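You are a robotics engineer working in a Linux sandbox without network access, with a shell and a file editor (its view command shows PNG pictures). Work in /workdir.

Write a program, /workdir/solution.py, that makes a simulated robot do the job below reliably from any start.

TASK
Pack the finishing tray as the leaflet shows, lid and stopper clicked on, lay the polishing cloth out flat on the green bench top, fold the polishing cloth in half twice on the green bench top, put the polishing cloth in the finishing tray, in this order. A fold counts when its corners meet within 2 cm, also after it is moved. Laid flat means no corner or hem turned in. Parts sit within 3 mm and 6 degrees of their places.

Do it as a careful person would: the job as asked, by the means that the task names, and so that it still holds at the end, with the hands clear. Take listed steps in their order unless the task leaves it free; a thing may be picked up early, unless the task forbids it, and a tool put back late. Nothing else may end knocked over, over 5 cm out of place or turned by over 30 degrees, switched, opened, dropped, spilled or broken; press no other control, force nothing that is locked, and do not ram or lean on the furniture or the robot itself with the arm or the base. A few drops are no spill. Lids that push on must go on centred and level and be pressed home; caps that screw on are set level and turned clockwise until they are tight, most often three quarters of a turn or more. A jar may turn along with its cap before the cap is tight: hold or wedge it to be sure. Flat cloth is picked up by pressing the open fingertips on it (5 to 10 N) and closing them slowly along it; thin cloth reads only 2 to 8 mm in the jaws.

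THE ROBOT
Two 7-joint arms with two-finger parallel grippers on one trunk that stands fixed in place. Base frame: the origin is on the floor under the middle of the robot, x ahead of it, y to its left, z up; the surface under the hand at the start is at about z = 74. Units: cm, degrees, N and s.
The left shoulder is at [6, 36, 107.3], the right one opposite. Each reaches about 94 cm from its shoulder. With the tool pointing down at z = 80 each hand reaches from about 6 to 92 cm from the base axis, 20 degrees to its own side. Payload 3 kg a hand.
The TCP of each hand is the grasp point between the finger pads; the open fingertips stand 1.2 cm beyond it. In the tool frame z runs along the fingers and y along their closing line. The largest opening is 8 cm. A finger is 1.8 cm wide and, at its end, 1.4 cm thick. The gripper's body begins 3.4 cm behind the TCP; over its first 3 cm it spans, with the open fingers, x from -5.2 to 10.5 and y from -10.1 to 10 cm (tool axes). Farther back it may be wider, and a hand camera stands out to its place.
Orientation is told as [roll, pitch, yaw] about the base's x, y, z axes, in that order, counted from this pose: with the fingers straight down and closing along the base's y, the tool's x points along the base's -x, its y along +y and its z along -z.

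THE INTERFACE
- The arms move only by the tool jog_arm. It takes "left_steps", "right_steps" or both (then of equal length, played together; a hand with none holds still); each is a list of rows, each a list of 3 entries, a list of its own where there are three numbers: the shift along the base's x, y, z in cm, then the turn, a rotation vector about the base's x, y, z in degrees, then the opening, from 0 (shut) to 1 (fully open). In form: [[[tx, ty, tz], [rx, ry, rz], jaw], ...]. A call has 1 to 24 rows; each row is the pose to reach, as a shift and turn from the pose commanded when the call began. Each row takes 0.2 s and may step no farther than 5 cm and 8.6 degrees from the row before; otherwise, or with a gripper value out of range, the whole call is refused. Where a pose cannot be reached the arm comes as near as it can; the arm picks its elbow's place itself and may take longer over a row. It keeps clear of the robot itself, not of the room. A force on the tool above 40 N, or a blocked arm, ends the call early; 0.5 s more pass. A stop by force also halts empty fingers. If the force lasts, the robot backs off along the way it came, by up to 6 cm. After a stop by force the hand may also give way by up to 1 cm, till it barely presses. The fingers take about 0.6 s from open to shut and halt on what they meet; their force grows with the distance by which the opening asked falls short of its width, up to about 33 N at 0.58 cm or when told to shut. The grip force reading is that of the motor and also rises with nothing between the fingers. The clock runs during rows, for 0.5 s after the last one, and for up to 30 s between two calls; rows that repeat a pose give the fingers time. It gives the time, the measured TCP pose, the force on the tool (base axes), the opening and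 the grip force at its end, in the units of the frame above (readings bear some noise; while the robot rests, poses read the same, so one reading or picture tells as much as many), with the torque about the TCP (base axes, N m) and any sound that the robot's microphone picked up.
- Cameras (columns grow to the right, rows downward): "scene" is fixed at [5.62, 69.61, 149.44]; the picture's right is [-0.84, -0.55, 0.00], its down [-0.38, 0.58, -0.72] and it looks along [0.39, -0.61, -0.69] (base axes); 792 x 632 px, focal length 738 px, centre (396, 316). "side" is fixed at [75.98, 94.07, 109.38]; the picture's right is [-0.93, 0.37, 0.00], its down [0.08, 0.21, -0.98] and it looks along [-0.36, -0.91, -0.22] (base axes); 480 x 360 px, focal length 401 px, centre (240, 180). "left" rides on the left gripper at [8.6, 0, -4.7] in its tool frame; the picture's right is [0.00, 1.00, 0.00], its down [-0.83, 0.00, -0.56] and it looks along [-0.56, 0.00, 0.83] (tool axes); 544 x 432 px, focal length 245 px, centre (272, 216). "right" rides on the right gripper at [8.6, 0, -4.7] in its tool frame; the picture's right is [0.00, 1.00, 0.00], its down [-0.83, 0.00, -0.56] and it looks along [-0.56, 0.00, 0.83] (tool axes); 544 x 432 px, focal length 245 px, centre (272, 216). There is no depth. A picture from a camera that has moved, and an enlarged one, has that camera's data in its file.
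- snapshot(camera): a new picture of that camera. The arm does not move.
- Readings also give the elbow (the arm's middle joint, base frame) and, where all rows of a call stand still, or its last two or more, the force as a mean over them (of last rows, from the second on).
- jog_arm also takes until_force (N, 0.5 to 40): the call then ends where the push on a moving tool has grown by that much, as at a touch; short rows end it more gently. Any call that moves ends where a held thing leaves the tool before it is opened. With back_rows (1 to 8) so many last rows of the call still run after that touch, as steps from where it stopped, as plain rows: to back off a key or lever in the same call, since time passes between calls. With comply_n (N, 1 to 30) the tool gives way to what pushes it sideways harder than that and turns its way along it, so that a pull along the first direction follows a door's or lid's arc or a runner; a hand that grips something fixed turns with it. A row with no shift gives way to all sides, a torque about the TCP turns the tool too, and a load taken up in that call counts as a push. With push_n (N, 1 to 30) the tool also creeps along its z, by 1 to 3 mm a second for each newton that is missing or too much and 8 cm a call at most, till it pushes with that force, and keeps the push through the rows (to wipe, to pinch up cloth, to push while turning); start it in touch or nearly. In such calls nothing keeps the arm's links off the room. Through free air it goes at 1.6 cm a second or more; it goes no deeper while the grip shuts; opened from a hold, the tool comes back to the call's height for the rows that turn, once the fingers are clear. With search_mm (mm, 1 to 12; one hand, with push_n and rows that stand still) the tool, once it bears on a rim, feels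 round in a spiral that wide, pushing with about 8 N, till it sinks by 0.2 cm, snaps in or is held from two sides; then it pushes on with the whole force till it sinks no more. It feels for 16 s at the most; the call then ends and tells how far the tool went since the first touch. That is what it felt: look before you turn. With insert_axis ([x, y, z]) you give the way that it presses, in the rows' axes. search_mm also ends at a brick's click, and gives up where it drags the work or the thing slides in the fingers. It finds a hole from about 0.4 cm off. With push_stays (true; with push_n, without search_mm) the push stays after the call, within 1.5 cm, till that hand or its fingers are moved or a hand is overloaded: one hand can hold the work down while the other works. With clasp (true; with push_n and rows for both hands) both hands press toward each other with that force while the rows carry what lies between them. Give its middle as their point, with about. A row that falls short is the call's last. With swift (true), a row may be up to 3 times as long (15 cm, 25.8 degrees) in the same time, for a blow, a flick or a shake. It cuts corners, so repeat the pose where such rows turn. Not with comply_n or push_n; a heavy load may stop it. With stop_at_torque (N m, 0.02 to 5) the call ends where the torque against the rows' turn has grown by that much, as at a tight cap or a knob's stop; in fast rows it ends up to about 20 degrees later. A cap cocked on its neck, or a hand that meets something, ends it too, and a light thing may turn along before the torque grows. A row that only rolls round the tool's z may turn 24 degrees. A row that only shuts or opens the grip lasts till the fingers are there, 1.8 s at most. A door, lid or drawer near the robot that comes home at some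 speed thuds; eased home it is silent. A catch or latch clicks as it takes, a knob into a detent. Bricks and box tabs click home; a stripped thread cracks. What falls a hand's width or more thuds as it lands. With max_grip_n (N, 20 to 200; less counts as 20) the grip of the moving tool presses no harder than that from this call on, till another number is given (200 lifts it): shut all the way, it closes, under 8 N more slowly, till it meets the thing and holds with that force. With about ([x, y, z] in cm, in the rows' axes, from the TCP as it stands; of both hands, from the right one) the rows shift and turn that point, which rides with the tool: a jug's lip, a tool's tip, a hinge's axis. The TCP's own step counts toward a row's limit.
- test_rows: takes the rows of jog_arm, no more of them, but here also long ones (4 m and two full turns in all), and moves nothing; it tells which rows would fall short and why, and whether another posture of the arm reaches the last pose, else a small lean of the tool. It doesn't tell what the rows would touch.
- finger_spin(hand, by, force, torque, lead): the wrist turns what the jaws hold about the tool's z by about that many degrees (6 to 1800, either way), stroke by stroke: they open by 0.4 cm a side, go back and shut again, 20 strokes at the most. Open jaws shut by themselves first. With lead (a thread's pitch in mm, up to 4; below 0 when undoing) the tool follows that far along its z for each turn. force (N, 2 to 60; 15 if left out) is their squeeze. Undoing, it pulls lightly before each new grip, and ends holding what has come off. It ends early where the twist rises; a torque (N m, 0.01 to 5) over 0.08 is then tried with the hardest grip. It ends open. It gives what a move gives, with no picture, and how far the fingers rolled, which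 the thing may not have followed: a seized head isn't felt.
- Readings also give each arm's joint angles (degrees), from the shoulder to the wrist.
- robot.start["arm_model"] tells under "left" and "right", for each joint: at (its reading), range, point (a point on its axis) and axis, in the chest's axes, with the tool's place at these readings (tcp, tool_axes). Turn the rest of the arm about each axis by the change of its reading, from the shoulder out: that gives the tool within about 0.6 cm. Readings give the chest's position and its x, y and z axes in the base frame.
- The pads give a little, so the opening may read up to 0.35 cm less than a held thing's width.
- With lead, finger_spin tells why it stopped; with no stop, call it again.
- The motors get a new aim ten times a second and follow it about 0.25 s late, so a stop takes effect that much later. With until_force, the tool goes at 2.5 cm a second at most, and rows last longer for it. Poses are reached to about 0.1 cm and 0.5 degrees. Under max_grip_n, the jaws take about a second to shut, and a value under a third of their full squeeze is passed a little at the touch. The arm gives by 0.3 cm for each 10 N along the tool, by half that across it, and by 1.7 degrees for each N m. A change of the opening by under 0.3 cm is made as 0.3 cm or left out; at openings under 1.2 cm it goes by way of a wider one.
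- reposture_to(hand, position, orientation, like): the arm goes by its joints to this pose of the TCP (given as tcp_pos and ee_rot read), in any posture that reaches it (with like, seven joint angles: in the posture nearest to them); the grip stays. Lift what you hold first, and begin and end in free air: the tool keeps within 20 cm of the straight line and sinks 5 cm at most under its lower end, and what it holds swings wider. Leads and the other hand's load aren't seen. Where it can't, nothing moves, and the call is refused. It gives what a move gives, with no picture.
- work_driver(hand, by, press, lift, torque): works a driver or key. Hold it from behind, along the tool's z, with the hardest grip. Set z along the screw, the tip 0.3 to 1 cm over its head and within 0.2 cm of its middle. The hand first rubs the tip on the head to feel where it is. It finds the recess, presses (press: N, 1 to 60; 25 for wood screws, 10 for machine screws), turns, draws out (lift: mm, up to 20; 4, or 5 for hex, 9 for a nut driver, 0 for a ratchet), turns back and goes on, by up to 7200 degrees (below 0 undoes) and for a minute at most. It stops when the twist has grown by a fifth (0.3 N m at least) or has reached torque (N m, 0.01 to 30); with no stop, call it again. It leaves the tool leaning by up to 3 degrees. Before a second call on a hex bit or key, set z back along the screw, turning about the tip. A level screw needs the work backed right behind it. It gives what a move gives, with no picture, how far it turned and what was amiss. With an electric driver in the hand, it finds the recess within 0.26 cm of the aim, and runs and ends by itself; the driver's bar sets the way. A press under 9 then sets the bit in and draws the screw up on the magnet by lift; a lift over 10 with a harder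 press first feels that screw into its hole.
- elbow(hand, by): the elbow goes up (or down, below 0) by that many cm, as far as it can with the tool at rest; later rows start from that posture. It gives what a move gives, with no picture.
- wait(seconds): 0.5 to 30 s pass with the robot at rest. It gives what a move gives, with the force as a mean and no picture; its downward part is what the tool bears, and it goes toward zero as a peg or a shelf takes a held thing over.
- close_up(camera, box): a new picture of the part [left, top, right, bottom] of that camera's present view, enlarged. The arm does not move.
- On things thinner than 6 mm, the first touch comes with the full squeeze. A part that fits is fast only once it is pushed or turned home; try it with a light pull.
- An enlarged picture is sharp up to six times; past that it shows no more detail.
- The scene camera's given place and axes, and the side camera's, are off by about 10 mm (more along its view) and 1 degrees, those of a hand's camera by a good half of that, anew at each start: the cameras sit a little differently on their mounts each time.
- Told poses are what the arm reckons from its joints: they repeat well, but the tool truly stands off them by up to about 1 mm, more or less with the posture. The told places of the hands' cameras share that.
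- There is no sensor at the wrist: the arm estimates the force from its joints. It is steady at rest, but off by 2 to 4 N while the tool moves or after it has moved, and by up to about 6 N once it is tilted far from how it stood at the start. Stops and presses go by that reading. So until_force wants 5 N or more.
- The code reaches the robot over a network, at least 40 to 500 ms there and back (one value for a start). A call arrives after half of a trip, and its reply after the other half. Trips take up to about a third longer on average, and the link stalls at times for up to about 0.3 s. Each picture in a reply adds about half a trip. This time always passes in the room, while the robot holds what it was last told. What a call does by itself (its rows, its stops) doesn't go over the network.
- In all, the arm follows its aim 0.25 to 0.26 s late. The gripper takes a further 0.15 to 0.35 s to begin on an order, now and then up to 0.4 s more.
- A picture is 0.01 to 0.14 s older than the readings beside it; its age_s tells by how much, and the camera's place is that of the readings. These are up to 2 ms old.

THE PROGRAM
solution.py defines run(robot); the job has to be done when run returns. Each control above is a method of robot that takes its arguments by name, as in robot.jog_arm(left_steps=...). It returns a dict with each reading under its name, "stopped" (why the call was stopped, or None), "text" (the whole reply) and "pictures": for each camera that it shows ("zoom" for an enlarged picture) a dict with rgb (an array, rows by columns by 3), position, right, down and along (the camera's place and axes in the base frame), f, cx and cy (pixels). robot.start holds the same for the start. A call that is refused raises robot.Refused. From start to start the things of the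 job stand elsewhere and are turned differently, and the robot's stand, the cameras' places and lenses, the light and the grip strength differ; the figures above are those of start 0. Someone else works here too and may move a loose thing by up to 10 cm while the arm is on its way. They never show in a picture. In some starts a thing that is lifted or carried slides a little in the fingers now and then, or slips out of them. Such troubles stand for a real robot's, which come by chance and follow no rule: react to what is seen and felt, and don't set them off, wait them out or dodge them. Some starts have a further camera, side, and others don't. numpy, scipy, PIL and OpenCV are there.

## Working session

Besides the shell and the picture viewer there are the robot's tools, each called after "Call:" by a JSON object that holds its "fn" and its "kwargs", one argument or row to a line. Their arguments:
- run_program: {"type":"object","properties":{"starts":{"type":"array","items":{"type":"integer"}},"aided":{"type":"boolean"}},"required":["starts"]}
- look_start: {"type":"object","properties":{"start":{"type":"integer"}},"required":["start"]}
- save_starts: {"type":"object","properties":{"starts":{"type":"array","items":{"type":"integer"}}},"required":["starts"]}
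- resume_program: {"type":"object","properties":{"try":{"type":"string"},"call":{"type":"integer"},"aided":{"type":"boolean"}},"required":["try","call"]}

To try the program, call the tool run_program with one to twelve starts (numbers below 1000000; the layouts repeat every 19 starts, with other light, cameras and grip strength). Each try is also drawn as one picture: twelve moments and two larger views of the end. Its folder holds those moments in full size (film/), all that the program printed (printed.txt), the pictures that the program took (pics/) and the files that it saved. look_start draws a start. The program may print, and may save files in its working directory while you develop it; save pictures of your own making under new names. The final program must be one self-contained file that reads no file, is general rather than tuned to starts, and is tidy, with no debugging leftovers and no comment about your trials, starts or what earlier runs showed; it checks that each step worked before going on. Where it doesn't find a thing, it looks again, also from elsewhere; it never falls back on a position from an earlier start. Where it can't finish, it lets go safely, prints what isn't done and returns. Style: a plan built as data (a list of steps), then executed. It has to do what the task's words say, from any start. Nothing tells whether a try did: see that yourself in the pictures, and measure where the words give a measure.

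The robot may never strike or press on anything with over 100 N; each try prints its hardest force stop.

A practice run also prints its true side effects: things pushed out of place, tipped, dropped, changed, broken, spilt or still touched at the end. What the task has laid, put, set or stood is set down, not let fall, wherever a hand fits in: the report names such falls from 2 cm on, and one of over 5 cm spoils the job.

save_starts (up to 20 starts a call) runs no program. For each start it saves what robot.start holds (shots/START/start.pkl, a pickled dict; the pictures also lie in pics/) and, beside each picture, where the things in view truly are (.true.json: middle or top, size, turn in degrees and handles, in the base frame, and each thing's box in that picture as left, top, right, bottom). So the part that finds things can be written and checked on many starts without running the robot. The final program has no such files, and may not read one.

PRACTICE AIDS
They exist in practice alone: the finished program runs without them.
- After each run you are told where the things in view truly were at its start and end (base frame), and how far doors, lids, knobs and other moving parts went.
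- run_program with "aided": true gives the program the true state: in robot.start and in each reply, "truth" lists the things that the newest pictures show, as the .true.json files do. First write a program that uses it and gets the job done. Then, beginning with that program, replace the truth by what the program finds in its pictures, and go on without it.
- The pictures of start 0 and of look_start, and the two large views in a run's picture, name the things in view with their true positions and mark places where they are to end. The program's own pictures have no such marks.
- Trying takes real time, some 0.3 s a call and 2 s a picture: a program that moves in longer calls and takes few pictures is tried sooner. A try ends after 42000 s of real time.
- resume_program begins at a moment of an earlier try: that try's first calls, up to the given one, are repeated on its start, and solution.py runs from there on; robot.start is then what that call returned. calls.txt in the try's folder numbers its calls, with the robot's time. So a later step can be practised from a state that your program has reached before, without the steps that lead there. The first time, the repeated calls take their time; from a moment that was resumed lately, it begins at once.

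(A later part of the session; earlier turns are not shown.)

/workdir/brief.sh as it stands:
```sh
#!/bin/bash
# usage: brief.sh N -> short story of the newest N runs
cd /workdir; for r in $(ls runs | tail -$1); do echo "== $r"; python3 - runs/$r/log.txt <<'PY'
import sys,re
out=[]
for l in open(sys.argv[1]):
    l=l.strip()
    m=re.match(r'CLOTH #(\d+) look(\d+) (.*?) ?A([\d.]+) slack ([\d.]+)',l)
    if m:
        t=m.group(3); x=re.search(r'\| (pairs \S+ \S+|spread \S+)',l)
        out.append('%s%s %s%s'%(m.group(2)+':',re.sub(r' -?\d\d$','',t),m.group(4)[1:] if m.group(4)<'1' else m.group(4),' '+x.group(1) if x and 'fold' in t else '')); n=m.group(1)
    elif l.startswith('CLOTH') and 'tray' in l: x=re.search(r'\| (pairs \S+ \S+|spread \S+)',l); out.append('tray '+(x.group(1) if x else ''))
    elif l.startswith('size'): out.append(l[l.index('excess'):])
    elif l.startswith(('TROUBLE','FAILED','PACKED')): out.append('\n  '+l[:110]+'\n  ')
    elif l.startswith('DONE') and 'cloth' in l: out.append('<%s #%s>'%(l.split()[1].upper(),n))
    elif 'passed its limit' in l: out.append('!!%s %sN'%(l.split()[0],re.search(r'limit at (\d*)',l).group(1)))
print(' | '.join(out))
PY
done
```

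Call:
{"fn": "run_program", "kwargs": {
  "starts": [0,1,2,3,5,6,7,8],
  "aided": true
}}

```text
start 0: the program ran to its end; ended at 1161 s after 560 calls; force stops 0; side effects: none; picture: runs/134_start0/film.png
truly, at the start (base frame, cm): wax tin middle [37.1, 35.8, 76.0], turned -122.0 degrees; teak oil bottle middle [62.5, 32.5, 78.1], turned 125.0 degrees; cork rubbing block middle [49.5, 9.6, 75.8], turned -16.0 degrees; wax tin lid middle [39.0, 20.8, 74.6], turned 173.0 degrees; bottle stopper middle [46.8, 15.8, 75.2], turned 102.0 degrees; polishing cloth middle [69.9, 19.3, 75.8], its own corners [[64.9, 27.5, 74.2], [57.7, 20.6, 74.1], [79.7, 15.6, 74.1], [72.0, 25.3, 74.1]], 27% lying open; green bench top top [58.5, -10.0, 74.0], turned -90.0 degrees; finishing tray top [43.5, -43.0, 74.6], turned -90.0 degrees; leaflet middle [74.0, -16.7, 87.3], turned -91.0 degrees; finishing tray middle [47.0, -43.0, 75.4], turned -90.0 degrees
truly, at the end (base frame, cm): wax tin middle [58.1, -35.9, 77.2], turned 171.0 degrees; teak oil bottle middle [58.2, -43.6, 79.3], turned 133.0 degrees; cork rubbing block middle [58.0, -51.0, 77.0], turned 89.0 degrees; wax tin lid middle [58.1, -35.9, 79.0], turned 153.0 degrees; bottle stopper middle [58.2, -43.6, 83.4], turned -1.0 degrees; polishing cloth middle [43.6, -42.6, 74.9], its own corners [[35.9, -34.6, 75.0], [35.5, -34.5, 74.9], [35.8, -34.5, 74.7], [36.2, -34.7, 74.7]], 25% lying open; green bench top top [58.5, -10.0, 74.0], turned -90.0 degrees; finishing tray top [43.4, -43.1, 74.6], turned -91.0 degrees; finishing tray middle [46.9, -43.1, 75.4], turned -91.0 degrees; leaflet middle [74.0, -16.7, 87.3], turned -91.0 degrees; double groove rail middle [56.0, -75.5, 75.1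], turned 0.0 degrees; double groove rail middle [49.0, -75.5, 75.1], turned 0.0 degrees; single groove rail middle [42.0, -75.5, 75.1], turned 0.0 degrees
Could not fold the cloth in half again: the cloth's corners do not meet
undone []

start 1: the program ran to its end; ended at 599 s after 305 calls; force stops 0; side effects: none; picture: runs/134_start1/film.png
truly, at the start (base frame, cm): wax tin middle [41.3, 23.8, 76.0], turned 84.0 degrees; teak oil bottle middle [25.4, 25.8, 78.1], turned 57.0 degrees; cork rubbing block middle [39.0, -2.0, 75.8], turned -123.0 degrees; wax tin lid middle [26.8, 16.2, 74.6], turned -153.0 degrees; bottle stopper middle [43.8, 13.6, 75.2], turned -78.0 degrees; polishing cloth middle [61.5, 20.0, 76.1], its own corners [[58.6, 26.5, 74.1], [51.3, 20.2, 74.1], [69.9, 16.6, 74.1], [68.8, 29.0, 74.4]], 24% lying open; green bench top top [53.5, -10.0, 74.0], turned -90.0 degrees; finishing tray top [38.5, -43.0, 74.6], turned -90.0 degrees; leaflet middle [69.6, -12.4, 87.3], turned -93.0 degrees; finishing tray middle [42.0, -43.0, 75.4], turned -90.0 degrees
truly, at the end (base frame, cm): wax tin middle [53.1, -35.4, 77.2], turned 44.0 degrees; teak oil bottle middle [53.1, -43.2, 79.3], turned 4.0 degrees; cork rubbing block middle [53.1, -50.7, 77.0], turned -90.0 degrees; wax tin lid middle [53.1, -35.4, 79.0], turned 119.0 degrees; bottle stopper middle [53.1, -43.2, 83.4], turned -111.0 degrees; polishing cloth middle [38.5, -43.0, 74.9], its own corners [[30.5, -35.0, 74.8], [30.8, -35.1, 75.2], [30.5, -35.3, 74.7], [30.5, -35.6, 74.8]], 24% lying open; green bench top top [53.5, -10.0, 74.0], turned -90.0 degrees; finishing tray top [38.5, -43.0, 74.6], turned -90.0 degrees; finishing tray middle [42.0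, -43.0, 75.4], turned -90.0 degrees; leaflet middle [69.6, -12.4, 87.3], turned -93.0 degrees; double groove rail middle [51.0, -75.5, 75.1], turned 0.0 degrees; double groove rail middle [44.0, -75.5, 75.1], turned 0.0 degrees; single groove rail middle [37.0, -75.5, 75.1], turned 0.0 degrees
undone []

start 2: the program ran to its end; ended at 918 s after 436 calls; force stops 0; side effects: none; picture: runs/134_start2/film.png
truly, at the start (base frame, cm): wax tin middle [40.1, 36.7, 76.0], turned -25.0 degrees; teak oil bottle middle [66.0, 49.0, 78.1], turned 96.0 degrees; cork rubbing block middle [61.5, 20.6, 75.8], turned 120.0 degrees; wax tin lid middle [49.4, 39.3, 74.6], turned -59.0 degrees; bottle stopper middle [46.2, 15.9, 75.2], turned -52.0 degrees; polishing cloth middle [70.7, 36.4, 75.8], its own corners [[63.7, 42.3, 74.1], [58.7, 35.1, 75.8], [78.6, 32.0, 74.0], [72.4, 45.9, 74.1]], 24% lying open; green bench top top [63.5, 5.0, 74.0], turned -90.0 degrees; finishing tray top [48.5, -28.0, 74.6], turned -90.0 degrees; leaflet middle [82.1, 0.1, 87.3], turned -89.0 degrees; finishing tray middle [52.0, -28.0, 75.4], turned -90.0 degrees
truly, at the end (base frame, cm): wax tin middle [63.2, -20.5, 77.2], turned -79.0 degrees; teak oil bottle middle [63.2, -28.4, 79.3], turned 91.0 degrees; cork rubbing block middle [63.2, -35.8, 77.0], turned -90.0 degrees; wax tin lid middle [63.2, -20.5, 79.0], turned -115.0 degrees; bottle stopper middle [63.2, -28.4, 83.4], turned -79.0 degrees; polishing cloth middle [48.7, -27.3, 74.9], its own corners [[40.6, -19.7, 74.7], [41.1, -19.5, 74.9], [41.0, -19.4, 74.8], [40.9, -19.4, 74.7]], 27% lying open; green bench top top [63.5, 5.0, 74.0], turned -90.0 degrees; finishing tray top [48.5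, -28.0, 74.6], turned -90.0 degrees; finishing tray middle [52.0, -28.0, 75.4], turned -90.0 degrees; leaflet middle [82.1, 0.1, 87.3], turned -89.0 degrees; double groove rail middle [61.0, -60.5, 75.1], turned 0.0 degrees; double groove rail middle [54.0, -60.5, 75.1], turned 0.0 degrees; single groove rail middle [47.0, -60.5, 75.1], turned 0.0 degrees
undone []

start 3: the program ran to its end; ended at 1170 s after 487 calls; force stops 0; side effects: none; picture: runs/134_start3/film.png
truly, at the start (base frame, cm): wax tin middle [41.2, 6.1, 76.0], turned 160.0 degrees; teak oil bottle middle [45.6, 40.6, 78.1], turned 82.0 degrees; cork rubbing block middle [51.9, 17.8, 75.8], turned -124.0 degrees; wax tin lid middle [42.4, 29.3, 74.6], turned 56.0 degrees; bottle stopper middle [53.4, 28.2, 75.2], turned 14.0 degrees; polishing cloth middle [76.8, 24.9, 76.0], its own corners [[70.1, 29.3, 74.1], [67.7, 19.9, 74.3], [84.4, 24.3, 74.2], [84.1, 32.9, 74.7]], 23% lying open; green bench top top [63.5, -5.0, 74.0], turned -90.0 degrees; finishing tray top [48.5, -38.0, 74.6], turned -90.0 degrees; leaflet middle [79.2, -12.7, 87.3], turned -92.0 degrees; finishing tray middle [52.0, -38.0, 75.4], turned -90.0 degrees
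truly, at the end (base frame, cm): wax tin middle [63.2, -30.4, 77.2], turned 131.0 degrees; teak oil bottle middle [63.2, -38.4, 79.3], turned 28.0 degrees; cork rubbing block middle [63.2, -45.8, 77.0], turned -90.0 degrees; wax tin lid middle [63.2, -30.4, 79.0], turned -55.0 degrees; bottle stopper middle [63.2, -38.4, 83.4], turned -16.0 degrees; polishing cloth middle [49.0, -37.1, 74.9], its own corners [[41.3, -28.7, 75.2], [41.3, -29.3, 74.7], [41.2, -29.2, 74.8], [41.4, -28.8, 74.9]], 26% lying open; green bench top top [63.5, -5.0, 74.0], turned -90.0 degrees; finishing tray top [48.5, -38.0, 74.6], turned -90.0 degrees; finishing tray middle [52.0, -38.0, 75.4], turned -90.0 degrees; leaflet middle [79.2, -12.7, 87.3], turned -92.0 degrees; double groove rail middle [61.0, -70.5, 75.1], turned 0.0 degrees; double groove rail middle [54.0, -70.5, 75.1], turned 0.0 degrees; single groove rail middle [47.0, -70.5, 75.1], turned 0.0 degrees
undone []

start 5: the program ran to its end; ended at 1471 s after 714 calls; force stops 0; side effects: none; picture: runs/134_start5/film.png
truly, at the start (base frame, cm): wax tin middle [39.2, 30.2, 76.0], turned 126.0 degrees; teak oil bottle middle [44.2, 38.5, 78.1], turned -37.0 degrees; cork rubbing block middle [60.6, 13.8, 75.8], turned -179.0 degrees; wax tin lid middle [46.0, 6.1, 74.6], turned 65.0 degrees; bottle stopper middle [51.8, 19.8, 75.2], turned -143.0 degrees; polishing cloth middle [70.0, 27.8, 75.9], its own corners [[64.5, 33.4, 74.1], [60.4, 22.6, 74.3], [79.7, 29.7, 74.1], [71.3, 38.3, 74.1]], 23% lying open; green bench top top [63.5, -5.0, 74.0], turned -90.0 degrees; finishing tray top [48.5, -38.0, 74.6], turned -90.0 degrees; leaflet middle [79.3, -15.7, 87.3], turned -88.0 degrees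; finishing tray middle [52.0, -38.0, 75.4], turned -90.0 degrees
truly, at the end (base frame, cm): wax tin middle [63.7, -30.6, 77.2], turned 127.0 degrees; teak oil bottle middle [63.3, -38.6, 79.3], turned -89.0 degrees; cork rubbing block middle [63.1, -46.0, 77.0], turned -91.0 degrees; wax tin lid middle [63.7, -30.6, 79.0], turned 33.0 degrees; bottle stopper middle [63.3, -38.6, 83.4], turned 147.0 degrees; polishing cloth middle [46.8, -4.8, 74.4], its own corners [[37.7, 0.8, 74.2], [39.6, 3.9, 74.2], [39.5, 4.5, 74.1], [40.3, 4.1, 74.1]], 27% lying open; green bench top top [63.5, -5.0, 74.0], turned -90.0 degrees; finishing tray top [48.7, -38.0, 74.6], turned -91.0 degrees; finishing tray middle [52.2, -38.0, 75.4], turned -91.0 degrees
Could not pack the wax tin lid: the wax tin lid left the fingers
Could not pack the bottle stopper: the bottle stopper left the fingers
Could not pack the bottle stopper: the bottle stopper left the fingers
Could not pack the bottle stopper: the bottle stopper slid in the fingers
Could not fold the cloth in half again: the cloth's corners do not meet
Could not fold the cloth in half again: the cloth's corners do not meet
undone ['fold the cloth in half again', 'put the cloth in the tray']

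start 6: the program ran to its end; ended at 1176 s after 560 calls; force stops 3, the hardest at 98 N; side effects: cupboard door leaflet was pushed out of place; picture: runs/134_start6/film.png
truly, at the start (base frame, cm): wax tin middle [42.0, 30.2, 76.0], turned -71.0 degrees; teak oil bottle middle [41.4, 37.8, 78.1], turned 163.0 degrees; cork rubbing block middle [36.2, 15.8, 75.8], turned 59.0 degrees; wax tin lid middle [27.3, 20.9, 74.6], turned -173.0 degrees; bottle stopper middle [34.4, -0.7, 75.2], turned -55.0 degrees; polishing cloth middle [62.4, 24.0, 75.8], its own corners [[57.7, 31.0, 74.1], [51.3, 23.1, 76.1], [71.3, 23.6, 74.1], [70.9, 31.0, 74.1]], 27% lying open; green bench top top [53.5, -5.0, 74.0], turned -90.0 degrees; finishing tray top [38.5, -38.0, 74.6], turned -90.0 degrees; leaflet middle [70.4, -11.2, 87.3], turned -85.0 degrees; finishing tray middle [42.0, -38.0, 75.4], turned -90.0 degrees
truly, at the end (base frame, cm): wax tin middle [53.2, -31.0, 77.2], turned -5.0 degrees; teak oil bottle middle [53.2, -38.7, 79.3], turned 112.0 degrees; cork rubbing block middle [52.8, -46.2, 77.0], turned 88.0 degrees; wax tin lid middle [53.2, -31.0, 79.0], turned -173.0 degrees; bottle stopper middle [53.2, -38.7, 83.4], turned -105.0 degrees; polishing cloth middle [38.6, -37.5, 74.9], its own corners [[30.7, -29.4, 75.8], [31.4, -30.1, 76.3], [30.8, -29.9, 74.7], [31.0, -29.8, 74.7]], 26% lying open; green bench top top [53.5, -5.0, 74.0], turned -90.0 degrees; finishing tray top [38.4, -38.1, 74.6], turned -91.0 degrees; finishing tray middle [41.9, -38.2, 75.4], turned -91.0 degrees; water bottle middle [41.0, 92.5, 105.4], turned 0.0 degrees; leaflet middle [70.4, -11.2, 87.3], turned -85.0 degrees; box of wood screws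 middle [24.0, 92.5, 97.4], turned 0.0 degrees; double groove rail middle [51.0, -70.5, 75.1], turned 0.0 degrees; double groove rail middle [44.0, -70.5, 75.1], turned 0.0 degrees; single groove rail middle [37.0, -70.5, 75.1], turned 0.0 degrees
Could not pack the bottle stopper: the bottle stopper left the fingers
Could not pack the bottle stopper: the right hand cannot reach [ 80. -54.  86.]
undone []

start 7: the program ran to its end; ended at 816 s after 374 calls; force stops 0; side effects: none; picture: runs/134_start7/film.png
truly, at the start (base frame, cm): wax tin middle [29.3, -3.5, 76.0], turned -31.0 degrees; teak oil bottle middle [46.2, 30.6, 78.1], turned -26.0 degrees; cork rubbing block middle [35.7, 16.3, 75.8], turned -70.0 degrees; wax tin lid middle [26.8, 17.4, 74.6], turned 5.0 degrees; bottle stopper middle [38.8, -3.5, 75.2], turned 30.0 degrees; polishing cloth middle [60.0, 20.0, 75.9], its own corners [[54.3, 25.5, 74.1], [48.6, 17.0, 74.4], [67.7, 13.7, 74.1], [64.4, 28.4, 74.1]], 25% lying open; green bench top top [48.5, -10.0, 74.0], turned -90.0 degrees; finishing tray top [33.5, -43.0, 74.6], turned -90.0 degrees; leaflet middle [66.1, -18.1, 87.3], turned -93.0 degrees; finishing tray middle [37.0, -43.0, 75.4], turned -90.0 degrees
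truly, at the end (base frame, cm): wax tin middle [48.0, -36.0, 77.2], turned -39.0 degrees; teak oil bottle middle [47.8, -43.9, 79.3], turned -72.0 degrees; cork rubbing block middle [47.7, -51.1, 77.0], turned -92.0 degrees; wax tin lid middle [48.0, -36.0, 79.0], turned 8.0 degrees; bottle stopper middle [47.8, -43.9, 83.4], turned -6.0 degrees; polishing cloth middle [33.6, -42.6, 74.9], its own corners [[26.2, -34.4, 75.9], [26.1, -34.2, 75.2], [25.9, -34.4, 75.0], [26.2, -34.4, 74.9]], 26% lying open; green bench top top [48.5, -10.0, 74.0], turned -90.0 degrees; finishing tray top [33.2, -43.2, 74.6], turned -91.0 degrees; finishing tray middle [36.7, -43.3, 75.4], turned -91.0 degrees; leaflet middle [66.1, -18.1, 87.3], turned -93.0 degrees; double groove rail middle [46.0, -75.5, 75.1], turned 0.0 degrees; double groove rail middle [39.0, -75.5, 75.1], turned 0.0 degrees; single groove rail middle [32.0, -75.5, 75.1], turned 0.0 degrees
undone []

start 8: the program ran to its end; ended at 801 s after 378 calls; force stops 0; side effects: none; picture: runs/134_start8/film.png
truly, at the start (base frame, cm): wax tin middle [36.8, -3.3, 76.0], turned -159.0 degrees; teak oil bottle middle [38.7, 8.9, 78.1], turned -121.0 degrees; cork rubbing block middle [46.9, 9.8, 75.8], turned 96.0 degrees; wax tin lid middle [31.6, 19.7, 74.6], turned -105.0 degrees; bottle stopper middle [47.7, 16.9, 75.2], turned -2.0 degrees; polishing cloth middle [68.0, 18.8, 75.9], its own corners [[63.3, 26.2, 74.1], [57.4, 18.8, 75.1], [77.2, 16.1, 74.1], [75.6, 26.0, 74.1]], 25% lying open; green bench top top [58.5, -15.0, 74.0], turned -90.0 degrees; finishing tray top [43.5, -48.0, 74.6], turned -90.0 degrees; leaflet middle [74.7, -19.3, 87.3], turned -93.0 degrees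; finishing tray middle [47.0, -48.0, 75.4], turned -90.0 degrees
truly, at the end (base frame, cm): wax tin middle [58.2, -41.2, 77.2], turned -170.0 degrees; teak oil bottle middle [58.0, -48.9, 79.3], turned -156.0 degrees; cork rubbing block middle [57.9, -56.3, 77.0], turned 88.0 degrees; wax tin lid middle [58.2, -41.2, 79.0], turned 179.0 degrees; bottle stopper middle [58.0, -48.9, 83.4], turned -65.0 degrees; polishing cloth middle [43.6, -47.9, 74.9], its own corners [[36.1, -39.7, 74.9], [36.2, -39.6, 74.7], [35.8, -39.6, 74.8], [36.2, -39.5, 74.8]], 26% lying open; green bench top top [58.5, -15.0, 74.0], turned -90.0 degrees; finishing tray top [43.4, -48.3, 74.6], turned -91.0 degrees; finishing tray middle [46.9, -48.4, 75.4], turned -91.0 degrees; water bottle middle [46.0, 82.5, 105.4], turned 0.0 degrees; leaflet middle [74.7, -19.3, 87.3], turned -93.0 degrees; double groove rail middle [56.0, -80.5, 75.1], turned 0.0 degrees; double groove rail middle [49.0, -80.5, 75.1], turned 0.0 degrees; single groove rail middle [42.0, -80.5, 75.1], turned 0.0 degrees
undone []
```

```bash
cd /workdir && ./brief.sh 8
```

```text
== 134_start0

  PACKED True 181
   | 1: .25 | 2:trail .38 | 3:toward .67 | 4:toward .83 | 5:smooth .93 | 6:smooth .96 | 7:ear 2 .96 | 8:smooth .98 | 9:smooth .99 | <LAY #326> | 10:fold .50 pairs 0.3 0.6 | excess [-0.3   0.13] | <FOLD #346> | 11:fold .26 spread 2.9 | excess [1.12 0.31] | 
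  TROUBLE fold the cloth in half again the cloth's corners do not meet
   | tray spread 2.9 | 12: .26 | 13:toward .50 | 14:toward .84 | 15:away .97 | 16:ear 1 .97 | 17:smooth .99 | 18:smooth .99 | <LAY #501> | 19:fold .51 pairs 0.3 0.7 | excess [0.18 0.26] | <FOLD #520> | 20:fold .25 spread 1.4 | excess [-0.07  0.05] | <FOLD #546> | tray spread 1.4 | tray spread 0.8 | excess [0.2  0.27] | <PUT #546>
== 134_start1

  PACKED True 160
   | 1: .20 | 2:trail .34 | 3:toward .51 | 4:away .91 | 5:smooth .97 | <LAY #246> | 6:fold .50 pairs 0.4 0.5 | excess [0.29 0.38] | <FOLD #265> | 7:fold .24 spread 1.4 | excess [ 0.11 -0.3 ] | <FOLD #291> | tray spread 1.4 | tray spread 0.7 | excess [0.07 0.52] | <PUT #291>
== 134_start2

  PACKED True 210
   | 1: .22 | 2:trail .40 | 3:miss .38 | 4:toward .73 | 5:miss .75 | 6:toward .69 | 7:away .95 | 8:smooth .98 | 9:smooth .99 | <LAY #373> | 10:fold .51 pairs 0.4 0.7 | excess [-0.04  0.23] | <FOLD #392> | 11:fold .24 spread 1.4 | excess [ 0.19 -0.31] | <FOLD #422> | tray spread 1.4 | tray spread 0.6 | excess [0.2  0.27] | <PUT #422>
== 134_start3

  PACKED True 186
   | 1: .24 | 2:trail .23 | 3:trail .35 | 4:away .43 | 5:toward .39 | 6:toward -9 .41 | 7:away .62 | 8:toward .63 | 9:miss .62 | 10:miss .62 | 11:toward .89 | 12:smooth .98 | 13:smooth .99 | <LAY #427> | 14:fold .50 pairs 0.6 1.5 | excess [0.07 0.4 ] | <FOLD #446> | 15:fold .25 spread 1.9 | excess [-0.05 -0.01] | <FOLD #473> | tray spread 1.9 | tray spread 0.8 | excess [0.1 0.5] | <PUT #473>
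== 134_start5

  TROUBLE pack the wax tin lid the wax tin lid left the fingers
   | 
  TROUBLE pack the bottle stopper the bottle stopper left the fingers
   | 
  TROUBLE pack the bottle stopper the bottle stopper left the fingers
   | 
  TROUBLE pack the bottle stopper the bottle stopper slid in the fingers
   | 
  PACKED True 318
   | 1: .21 | 2:trail .33 | 3:miss .34 | 4:away .51 | 5:toward .89 | 6:away .99 | 7:smooth 1.00 | <LAY #445> | 8:fold .51 pairs 0.3 0.5 | excess [0.17 0.27] | <FOLD #464> | 9:fold .30 spread 14.7 | excess [4.68 4.51] | 
  TROUBLE fold the cloth in half again the cloth's corners do not meet
   | tray spread 14.7 | 10: .29 | 11:miss .28 | 12:toward .35 | 13:away .54 | 14:toward .83 | 15:smooth .90 | 16:smooth .95 | 17:smooth .95 | 18:smooth .98 | <LAY #659> | 19:fold .50 pairs 0.2 0.2 | excess [-0.3   0.21] | <FOLD #679> | 20:fold .27 spread 4.2 | excess [1.07 1.53] | 
  TROUBLE fold the cloth in half again the cloth's corners do not meet
  
== 134_start6

  TROUBLE pack the bottle stopper the bottle stopper left the fingers
   | !!#153 4N | !!#156 90N | 
  TROUBLE pack the bottle stopper the right hand cannot reach [ 80. -54.  86.]
   | !!#162 9N | 
  PACKED True 239
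   | 1: .24 | 2:trail .32 | 3:away .57 | 4:toward .67 | 5:toward .65 | 6:miss .63 | 7:away .62 | 8:toward .76 | 9:toward .82 | 10:away .94 | 11:ear 1 .97 | 12:ear 1 .99 | 13:smooth 1.00 | <LAY #499> | 14:fold .51 pairs 1.2 1.3 | excess [0.07 0.27] | <FOLD #519> | 15:fold .25 spread 2.0 | excess [ 0.1 -0.1] | <FOLD #546> | tray spread 2.0 | tray spread 1.7 | excess [-0.05  0.4 ] | <PUT #546>
== 134_start7

  PACKED True 172
   | 1: .21 | 2:trail .31 | 3:away -5 .46 | 4:toward .78 | 5:away .94 | 6:away .97 | 7:smooth .99 | <LAY #311> | 8:fold .51 pairs 0.8 1.0 | excess [0.08 0.28] | <FOLD #330> | 9:fold .25 spread 2.1 | excess [0.21 0.01] | <FOLD #360> | tray spread 2.1 | tray spread 1.0 | excess [0.03 0.54] | <PUT #360>
== 134_start8

  PACKED True 160
   | 1: .23 | 2:trail .33 | 3:toward .76 | 4:away .94 | 5:smooth .95 | 6:smooth .95 | 7:ear 1 .97 | 8:ear 1 .98 | 9:away 1.00 | <LAY #317> | 10:fold .51 pairs 0.3 0.6 | excess [-0.03  0.26] | <FOLD #337> | 11:fold .25 spread 1.7 | excess [-0.01  0.04] | <FOLD #364> | tray spread 1.7 | tray spread 0.4 | excess [0.07 0.39] | <PUT #364>
```

```bash
cd /workdir; awk '/^#13[0-9] /{f=1} /^#17[0-9] /{f=0} f' runs/134_start6/log.txt | cut -c1-260
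```

```text
#130  t=246 (1s) r [34.39, -0.69, 76.29] [0, 0, 31] w4.37 F[-0.6, 1.4, -2.2] e12  
#131  t=248 (1s) r [34.39, -0.7, 76.3] [0, 0, 31] w2.26 F[-0.7, 1.3, -2.3] e12  
inhand taken bottle stopper [-0.03 -0.01 -0.  ] tilt 0 w 2.26
#133  t=250 (3s) r [44.42, -11.78, 77.72] [0, 0, 20] w0.00 F[-0.8, -0.5, -1.0] e10 stopped in row 9 (right hand): the held thing left the tool; the commanded  
TROUBLE pack the bottle stopper the bottle stopper left the fingers
DONE let go
#134  t=255 (3s) r [48.24, -38.14, 102.54] [0, 21, 0] w8.01 F[0.4, -2.2, -0.7] e-3  
view_tray [ 41.88 -38.2   74.  ] -1.5 0.46
#136  t=261 (3s) r [56.95, -38.95, 93.6] [0, 0, -1] w8.01 F[1.0, 1.3, -2.2] e2  
tray Place(foot=array([ 41.93, -38.26,  74.  ]), yaw=np.float64(-1.2791155171396287), tilt=0.0, score=np.float64(0.21361897785456413))
sighted bottle stopper [-0.18  0.62  0.  ] 0.25 0.05 {'centre': [44.1, -10.3, 75.2], 'yaw': 95.0, 'tilt': 180, 'foot_top_z': [74.0, 76.4]}
#139  t=263 (1s) l [38.01, 57.98, 116.02] [0, 0, 0] w5.12 F[-0.9, -0.1, -1.3] e10 r [56.95, -38.99, 102.04] [0, 0, -1] w8.01 F[0.5, -0.2, -2.2] e-1  
#140  t=266 (2s) l [52.0, 27.0, 111.96] [0, -5, 0] w8.01 F[-0.4, 0.2, 0.1] e0 r [52.01, -27.01, 111.95] [0, -5, 0] w8.01 F[1.0, 0.0, -2.6] e-9  
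#143  t=269 (2s) l [46.01, 27.01, 112.02] [0, 28, 0] w8.01 F[0.3, -0.3, -1.6] e0 r [45.96, -26.87, 111.97] [0, 28, 0] w8.01 F[0.5, 0.1, -1.8] e-4  
#146  t=272 (2s) l [51.95, 17.0, 104.01] [0, -5, 0] w8.01 F[-0.6, -1.8, -0.5] e-0 r [52.05, -17.05, 104.02] [0, -5, 0] w8.01 F[0.9, 0.6, -1.1] e-7  
#149  t=274 (1s) l [46.02, 16.95, 104.01] [0, 28, 0] w8.01 F[0.2, 1.2, -1.2] e-0 r [46.04, -16.98, 103.96] [0, 28, 0] w8.01 F[0.0, 0.1, -2.5] e-0  
#152  t=279 (3s) l [38.0, 58.12, 115.96] [0, 0, 0] w8.01 F[-0.3, -0.9, -1.2] e9  
#153  t=283 (3s) r [80.24, -54.58, 98.8] [-4, -31, -2] w8.01 F[1.4, 0.4, -3.4] e7 stopped in row 18 (right hand): the force on the tool passed its limit at 4 
#154  t=284 (1s) r [80.27, -54.5, 100.13] [-3, -32, -3] w8.01 F[3.0, 1.4, -2.6] e7  
#155 reposture_to t=285 (1s) r [79.72, -54.33, 99.97] [0, -30, -4] w8.01 F[1.5, 0.5, -0.8] e7  
#156  t=286 (1s) r [80.22, -54.15, 98.1] [-3, -30, -2] w8.01 F[0.2, -0.5, 2.1] e7 stopped in row 3 (right hand): the force on the tool passed its limit at 90 
TROUBLE pack the bottle stopper the right hand cannot reach [ 80. -54.  86.]
DONE let go
#157  t=290 (2s) r [48.23, -38.32, 102.45] [0, 20, 0] w8.01 F[-1.0, -0.3, -1.4] e-3  
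view_tray [ 41.9  -38.21  74.  ] -1.5 0.46
#159  t=296 (4s) r [57.0, -38.89, 93.66] [0, 0, -2] w8.01 F[-1.4, 0.4, -3.0] e3  
tray Place(foot=array([ 41.9 , -38.31,  74.  ]), yaw=np.float64(-1.332700970375134), tilt=0.0, score=np.float64(0.21805454387431095))
sighted bottle stopper [-0.16  0.63  0.  ] 0.25 0.05 {'centre': [44.1, -10.3, 75.2], 'yaw': 95.0, 'tilt': 180, 'foot_top_z': [74.0, 76.4]}
#162  t=300 (2s) r [79.92, -54.68, 89.39] [0, -30, -5] w8.01 F[0.6, 0.8, -1.3] e7 stopped in row 11 (right hand): the force on the tool passed its limit at 9 
#163  t=301 (1s) r [79.87, -54.6, 99.99] [0, -30, -5] w8.01 F[1.1, 0.1, -0.2] e7  
#164 reposture_to t=302 (1s) r [79.72, -54.31, 100.07] [0, -30, -4] w8.01 F[2.0, 0.7, -2.7] e7  
#165  t=303 (1s) r [79.78, -54.36, 85.43] [0, -30, -5] w8.01 F[0.4, 0.8, -0.1] e7  
measured bottle stopper None {'centre': [44.1, -10.3, 75.2], 'yaw': 95.0, 'tilt': 180, 'foot_top_z': [74.0, 76.4]}
#167  t=306 (1s) l [38.05, 58.0, 115.96] [0, 0, 0] w8.01 F[-0.5, -1.5, -0.3] e9 r [79.71, -54.36, 102.02] [0, -30, -5] w8.01 F[1.3, 0.4, -1.2] e7  
#168  t=310 (2s) l [52.01, 26.94, 112.01] [0, -5, 0] w8.01 F[-0.3, -2.0, 0.1] e-0 r [52.06, -26.99, 111.99] [0, -5, 0] w8.01 F[1.9, 0.8, -0.8] e-11  
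```

View /workdir/runs/134_start6/film.png

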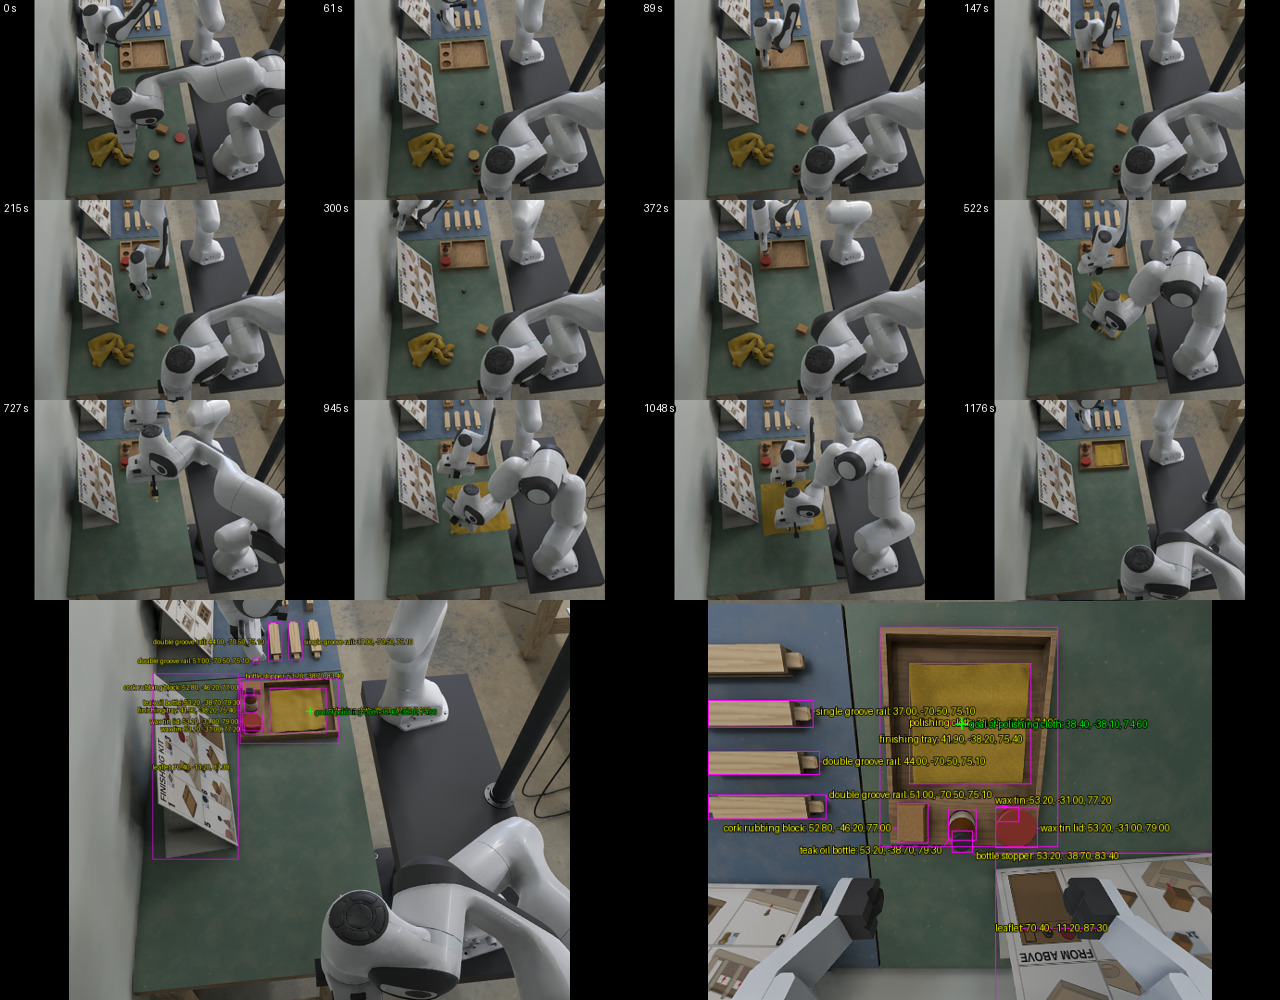

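```bash
cd /workdir && cat src/d_parts.py | sed -n 1,320p
```

```text
# ---------------------------------------------------------------- the kit's parts

def ring(radius, z, centre=(0.0, 0.0)):
    angles = np.linspace(0, 2 * np.pi, 48, endpoint=False)
    return np.column_stack([centre[0] + radius * np.cos(angles), centre[1] + radius * np.sin(angles),
                            np.full(48, float(z))])


def frame(length, width, z, centre=(0.0, 0.0)):
    return np.array([[centre[0] + a * length / 2, centre[1] + b * width / 2, z]
                     for a, b in ((1, 1), (-1, 1), (-1, -1), (1, -1))], float)


def solid(*loops):
    return np.concatenate(loops)


def drum(radius, low, high):
    return solid(ring(radius, low), ring(radius, high))


@dataclass(frozen=True, eq=False)
class Part:
    """Heights count from the part's foot.

    grip and head are (width, height) of the places to hold it by when it stands and when it has fallen.
    Each outline is a point set whose hull shows as an edge; each paint is one whose hull has these colours
    (none for bare metal).
    A patch (colours, height, inner radius, outer radius, weight) is a ring that tells the part from afar.
    """
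    name: str
    height: float
    radius: float
    grip: tuple
    outlines: tuple
    paints: tuple
    patches: tuple
    round: bool = True
    head: tuple = None
    tilts: tuple = (0,)

    @property
    def hull(self):
        return solid(*self.outlines, *(points for _, points in self.paints))


TIN = Part("wax tin", 4.0, 2.6, (5.2, 3.2), (ring(2.42, 4.0), drum(2.6, 0, 4.0)),
           ((("yellow",), ring(2.42, 4.0)), (("red",), drum(2.6, 0.9, 2.9)),
            ((), drum(2.6, 0, 0.9)), ((), drum(2.6, 2.9, 4.0))),
           (((("yellow",), 4.0, 0.0, 2.1, 1.0), (("yellow",), 4.0, 2.9, 3.6, -1.0)),
            ((("red",), 3.6, 0.0, 0.9, 1.3), (("red",), 3.6, 1.9, 2.8, -1.2))),
           head=(5.2, 2.0), tilts=(0, 90))
LID = Part("wax tin lid", 1.3, 2.9, (5.8, 1.45), (drum(2.9, 0, 1.2),),
           ((("red",), drum(2.9, 0, 1.2)),),
           (((("red",), 1.0, 0.0, 2.6, 1.0), (("red",), 1.0, 3.9, 4.6, -1.0)),))
BOTTLE = Part("teak oil bottle", 8.2, 1.85, (3.7, 5.4), (ring(0.65, 8.2), ring(1.0, 8.2), drum(1.85, 0, 5.4)),
              ((("brown", "white"), solid(drum(1.85, 0, 5.4), ring(1.0, 6.8))), (("brown", "black"), drum(1.0, 6.8, 8.2))),
              (((("brown",), 6.0, 0.0, 1.2, 0.6), (("brown", "white"), 1.0, 0.0, 1.5, 0.2),
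                (("brown", "black"), 7.9, 0.0, 0.8, 0.2), (("brown",), 6.0, 3.4, 4.2, -1.0)),
               ((("brown", "white"), 1.9, 0.0, 1.7, 0.45), (("brown",), 1.9, 0.0, 4.0, 1.0),
                (("brown", "white"), 1.9, 5.2, 6.0, -1.5))),
              head=(2.0, 7.7), tilts=(0, 90))
STOPPER = Part("bottle stopper", 2.4, 1.2, (2.4, 2.3), (drum(1.2, 1.2, 2.3),),
               ((("black",), drum(1.2, 1.2, 2.35)), (("tan",), drum(0.63, 0, 1.2))),
               (((("black",), 2.0, 0.0, 1.0, 1.0), (("black",), 2.0, 2.0, 2.8, -1.5)),
                ((("black", "tan"), 1.2, 0.0, 1.0, 0.25), (("black",), 1.2, 0.0, 1.3, 1.0),
                 (("black",), 1.2, 2.1, 2.7, -1.5))),
               head=(2.4, 1.8), tilts=(0, 65, 90, 180))
BLOCK = Part("cork rubbing block", 3.6, 3.4, (5.6, 3.2), (solid(frame(4.0, 5.6, 0), frame(4.0, 5.6, 3.6)),),
             ((("tan",), solid(frame(4.0, 5.6, 0), frame(4.0, 5.6, 3.6))),),
             (((("tan",), 3.4, 0.0, 1.9, 0.5), (("tan",), 0.2, 0.0, 1.9, 0.5), (("tan",), 1.8, 4.8, 5.6, -1.0)),),
             round=False)
PARTS = (TIN, LID, BOTTLE, STOPPER, BLOCK)

TRAY_SIZE = (30.0, 23.0)
TRAY_HEIGHT = 2.8
BAY_SIDE = 21.4
BAY_FLOOR = 0.6
POCKET_FLOOR = 1.2
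CLOTH_BAY = (-3.5, 0.0)
POCKETS = {TIN: (11.1, 7.6), BOTTLE: (11.1, -0.2), BLOCK: (11.1, -7.6)}
CAP_SEATS = {LID: (TIN, 3.15), STOPPER: (BOTTLE, 7.0)}
TRAY_OUTLINES = (frame(*TRAY_SIZE, TRAY_HEIGHT), frame(BAY_SIDE, BAY_SIDE, TRAY_HEIGHT, CLOTH_BAY),
                 ring(2.72, TRAY_HEIGHT, POCKETS[TIN]), ring(1.97, TRAY_HEIGHT, POCKETS[BOTTLE]),
                 frame(5.8, 4.2, TRAY_HEIGHT, POCKETS[BLOCK]))


@dataclass
class Place:
    """Where a thing is: the middle of its foot, its turn, and its tilt toward the way it is turned."""
    foot: np.ndarray
    yaw: float = 0.0
    tilt: float = 0.0
    score: float = 0.0

    @property
    def axes(self):
        return turn(UP, self.yaw) @ turn(LEFTWARD, self.tilt)

    def point(self, xy=(0.0, 0.0), z=0.0):
        return self.foot + self.axes @ at(xy, z)


def resting(part, ground, yaw=0.0, tilt=0.0):
    """The place of the part when it rests with its middle over this point."""
    place = Place(np.zeros(3), yaw, tilt)
    lowest = (part.hull @ place.axes[2]).min()
    return Place(ground - at(place.point(z=part.height / 2), lowest), yaw, tilt)


class Edges:
    """Scores how well outlines fall on the edges of a picture."""

    def __init__(self, view, blur):
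        self.view = view
        smooth = np.log(cv2.GaussianBlur(view.rgb.astype(np.float32), (0, 0), blur) + 20)
        self.slopes = [cv2.Sobel(smooth, cv2.CV_32F, *order, scale=blur / 8) for order in ((1, 0), (0, 1))]

    def trace(self, outlines, foot, axes, spacing=0.25):
        """Points along the outlines, and the picture's normals at them."""
        points, normals = [], []
        for outline in outlines:
            world = foot + outline @ axes.T
            hull = world[cv2.convexHull(self.view.project(world).astype(np.float32), returnPoints=False).ravel()]
            hull = np.vstack([hull, hull[:1]])
            run = np.r_[0, np.cumsum(np.linalg.norm(np.diff(hull, axis=0), axis=1))]
            stops = np.arange(spacing / 2, run[-1], spacing)
            along = np.column_stack([np.interp(stops, run, hull[:, k]) for k in range(3)])
            pixels = self.view.project(along)
            tangent = np.roll(pixels, -1, 0) - np.roll(pixels, 1, 0)
            points.append(along)
            normals.append(tangent[:, ::-1] * [1, -1] / (np.linalg.norm(tangent, axis=1, keepdims=True) + 1e-9))
        return np.concatenate(points), np.concatenate(normals)

    def score(self, points, normals):
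        gx, gy = (self.view.sample(slope, points) for slope in self.slopes)
        across = gx * normals[:, :1] + gy * normals[:, 1:]
        return np.sqrt(np.linalg.norm(across, axis=-1)).mean(-1)


def refine(view, outlines, guess, reach, spin=0.0):
    """The place near the guess, shifted and spun on the level, at which the outlines fall on edges."""
    middle = solid(*outlines).mean(0)
    outlines = [outline - middle for outline in outlines]
    pivot = guess.foot + guess.axes @ middle
    per_cm = view.f / max((pivot - view.pos) @ view.axes[:, 2], 1.0)
    size = np.linalg.norm(solid(*outlines), axis=1).max()
    cell, turned = reach / 7, 0.0
    while True:
        edges = Edges(view, max(0.9, 0.6 * cell * per_cm))
        steps = np.stack(np.meshgrid(*[np.arange(-7, 8) * cell] * 2, 0.0), -1).reshape(-1, 3)
        notch = np.degrees(1.5 * cell / size)
        best = (-1.0,)
        for angle in np.arange(-np.ceil(spin / notch), np.ceil(spin / notch) + 1) * notch:
            points, normals = edges.trace(outlines, pivot, turn(UP, turned + angle) @ guess.axes)
            scores = edges.score(points + steps[:, None], normals)
            best = max(best, (scores.max(), angle, int(scores.argmax())))
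        pivot, turned = pivot + steps[best[2]], turned + best[1]
        if cell < 0.02:
            return Place(pivot - turn(UP, turned) @ guess.axes @ middle, guess.yaw + turned, guess.tilt, best[0])
        cell, spin = cell / 3.5, min(spin, 1.5 * notch)


def overlap(view, seen, scale, part, place):
    """For each pixel, how well the part's colours match the seen ones with the part's middle shifted there."""
    middle = view.project(place.point(z=part.height / 2))
    hulls = [(view.project(place.foot + points @ place.axes.T) - middle) * scale for _, points in part.paints]
    half = int(np.abs(solid(*hulls)).max()) + 7
    eye = (view.pos - place.foot) @ place.axes[:, 2]
    labels = np.zeros((2 * half + 1,) * 2, np.uint8)
    for k in np.argsort([-abs(points[:, 2].mean() - eye) for _, points in part.paints]):
        corners = cv2.convexHull(np.round(16 * (hulls[k] + half)).astype(np.int32))
        cv2.fillConvexPoly(labels, corners, int(k) + 1 if part.paints[k][0] else 0, shift=4)
    near = ndimage.binary_dilation(labels, iterations=6)
    common = stray = 0.0
    for k, layer in enumerate(seen):
        elsewhere = near & ((labels == 0) | (part is STOPPER) & (labels != k + 1))
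        common = common + cv2.filter2D(layer, -1, (labels == k + 1).astype(np.float32), borderType=cv2.BORDER_CONSTANT)
        stray = stray + cv2.filter2D(layer, -1, elsewhere.astype(np.float32), borderType=cv2.BORDER_CONSTANT)
    return common / (np.count_nonzero(labels) + stray + 1e-6)


def silhouette(view, points, place):
    """The mask of the picture that the hull of these points of a part covers."""
    inside = np.zeros(view.rgb.shape[:2], np.uint8)
    cv2.fillConvexPoly(inside, cv2.convexHull(view.project(place.foot + points @ place.axes.T).astype(np.int32)), 1)
    return inside > 0


def painted_share(view, part, place):
    """How much of the part's first paint shows its colours in the picture."""
    (names, points), masks = part.paints[0], colours(view)
    return np.any([masks[name] for name in names], 0)[silhouette(view, points, place)].mean()


def edge_grain(view):
    """The direction of the edge at each pixel as a complex number, whatever its sign and contrast."""
    gx, gy = Edges(view, 1.3).slopes
    grain = ((gx + 1j * gy) ** 2).sum(-1)
    return grain / (np.abs(grain) + 1e-3)


def recognise(view, part, ground, reach=3.0):
    """The part's exact place and attitude near this point of the ground, or None."""
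    scale = min(1.0, 9 * np.linalg.norm(view.pos - ground) / view.f)
    masks = colours(view)
    seen = [cv2.resize(np.any([masks[n] for n in names], 0).astype(np.float32), None, fx=scale, fy=scale,
                       interpolation=cv2.INTER_AREA) for names, _ in part.paints if names]
    pixels = (np.moveaxis(np.indices(seen[0].shape)[::-1], 0, -1) + 0.5) / scale - 0.5
    attitudes = [(yaw, tilt) for tilt in part.tilts
                 for yaw in (range(0, 360, 15) if tilt % 180 else [0] if part.round else range(0, 180, 10))]
    best = Place(ground)
    for span in (reach, 1.0):
        found = []
        for yaw, tilt in attitudes:
            place = resting(part, ground, yaw, tilt)
            spots = view.on_plane(pixels, place.point(z=part.height / 2)[2])[..., :2]
            score = overlap(view, seen, scale, part, place) * (np.linalg.norm(spots - ground[:2], axis=-1) < span)
            found.append((score.max(), yaw, tilt, spots.reshape(-1, 2)[score.argmax()]))
        score, yaw, tilt, xy = max(found, key=lambda match: match[0])
        ground = at(xy, ground[2])
        best = resting(part, ground, yaw, tilt)
    if score < 0.4:
        return None
    outlines = part.outlines + ((part.paints[1][1],) if best.tilt else ())
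    best = refine(view, outlines, best, 0.6, 0.0 if part.round and best.tilt % 180 == 0 else 15.0)
    return best if best.score > 0.15 else None


def clear_of_fingers(view):
    """The part of a hand camera's picture that the fingers cannot cover."""
    rows = (np.arange(view.rgb.shape[0]) - view.centre[1]) / view.f
    return np.repeat((rows < 0.27)[:, None], view.rgb.shape[1], 1)


def likeness(patches, views, grid, ground):
    """For each cell, how much the views look as if a part with these patches were there (about 0 to 1)."""
    total, count = np.zeros(grid.shape), np.zeros(grid.shape)
    for view in views:
        masks, score = colours(view), np.zeros(grid.shape)
        seen = np.ones(grid.shape, bool)
        for names, z, inner, outer, weight in patches:
            span = np.arange(-np.ceil(outer / grid.cell), np.ceil(outer / grid.cell) + 1) * grid.cell
            radius = np.hypot(*np.meshgrid(span, span))
            kernel = ((radius >= inner) & (radius <= outer)).astype(np.float32)
            points = ground + UP * z
            layer = view.sample(np.any([masks[n] for n in names], 0).astype(np.float32), points)
            score += weight * cv2.filter2D(layer, -1, kernel / kernel.sum())
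            if weight > 0:
                visible = view.sample(clear_of_fingers(view).astype(np.float32), points)
                seen &= cv2.filter2D(visible, -1, kernel / kernel.sum()) > 0.95
        total += score * seen
        count += seen
    return total / np.maximum(count, 1)


def spot(part, views, grid, ground, allowed):
    """The part's rough place among the allowed points of the ground, or None."""
    best = Place(None, score=0.5)
    for patches in part.patches:
        score = ndimage.gaussian_filter(likeness(patches, views, grid, ground), 0.25 / grid.cell) * allowed
        cell = np.unravel_index(np.argmax(score), score.shape)
        if best.score < min(score[cell] - 0.1 * (best.foot is not None), 0.65):
            best = Place(ground[cell], score=score[cell])
    return None if best.foot is None else best


def largest(mask):
    labels, count = ndimage.label(mask)
    return labels == 1 + np.argmax(np.bincount(labels.ravel())[1:]) if count else mask


def vote(views, grid, name, z):
    """The share of the views that see this colour at each cell."""
    points = grid.points(z)
    seen = [view.sample(clear_of_fingers(view).astype(np.float32), points) for view in views]
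    hits = [view.sample(colours(view)[name].astype(np.float32), points) for view in views]
    return sum(h * s for h, s in zip(hits, seen)) / np.maximum(sum(seen), 0.5)


def find_tray(views, grid):
    wood = vote(views, grid, "tan", BENCH_Z + TRAY_HEIGHT) > 0.4
    disc = np.ones((int(6 / grid.cell),) * 2, bool)
    wood = ndimage.binary_fill_holes(ndimage.binary_closing(wood, np.ones((3, 3))))
    labels, count = ndimage.label(ndimage.binary_opening(wood, disc))
    best = None
    for label in range(1, count + 1):
        centre, size, angle = cv2.minAreaRect(grid.world(np.argwhere(labels == label)).astype(np.float32))
        if np.abs(np.sort(size)[::-1] - TRAY_SIZE).max() > 4.5:
            continue
        yaw = wrap(angle + (90 if size[1] > size[0] else 0), 180)
        for view in views:
            for flip in (0, 180):
                place = refine(view, TRAY_OUTLINES, Place(at(centre, BENCH_Z), yaw + flip), 2.0, 3.0)
                best = place if best is None or place.score > best.score else best
    return best


def find_bench(views, grid):
    """The lowest and highest x and y of the green top."""
    green = ndimage.binary_opening(vote(views, grid, "green", BENCH_Z) > 0.3, np.ones((5, 5)))
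    cells = grid.world(np.argwhere(largest(green)))
    return np.percentile(cells, 0.1, 0), np.percentile(cells, 99.9, 0)


def find_leaflet(views, grid, bench):
    """The two ends of the line on which the leaflet's face stands on the bench."""
    xy = grid.points(BENCH_Z)[..., :2]
    on_bench = np.all((xy > bench[0] + 3) & (xy < bench[1] - 2), -1)
    paper = largest(ndimage.binary_opening((vote(views, grid, "white", BENCH_Z) > 0.5) & on_bench))
    columns = np.flatnonzero(paper.any(0))
    if len(columns) * grid.cell < 20:
        return None
    front = grid.world(np.column_stack([paper.argmax(0)[columns], columns]))
    line = optimize.least_squares(lambda p: np.polyval(p, front[:, 1]) - front[:, 0],
                                  [0.0, np.median(front[:, 0])], loss="cauchy", f_scale=0.3).x
    ys = front[np.abs(np.polyval(line, front[:, 1]) - front[:, 0]) < 1.0, 1]
    return np.array([[np.polyval(line, y), y] for y in (ys.min(), ys.max())])
```

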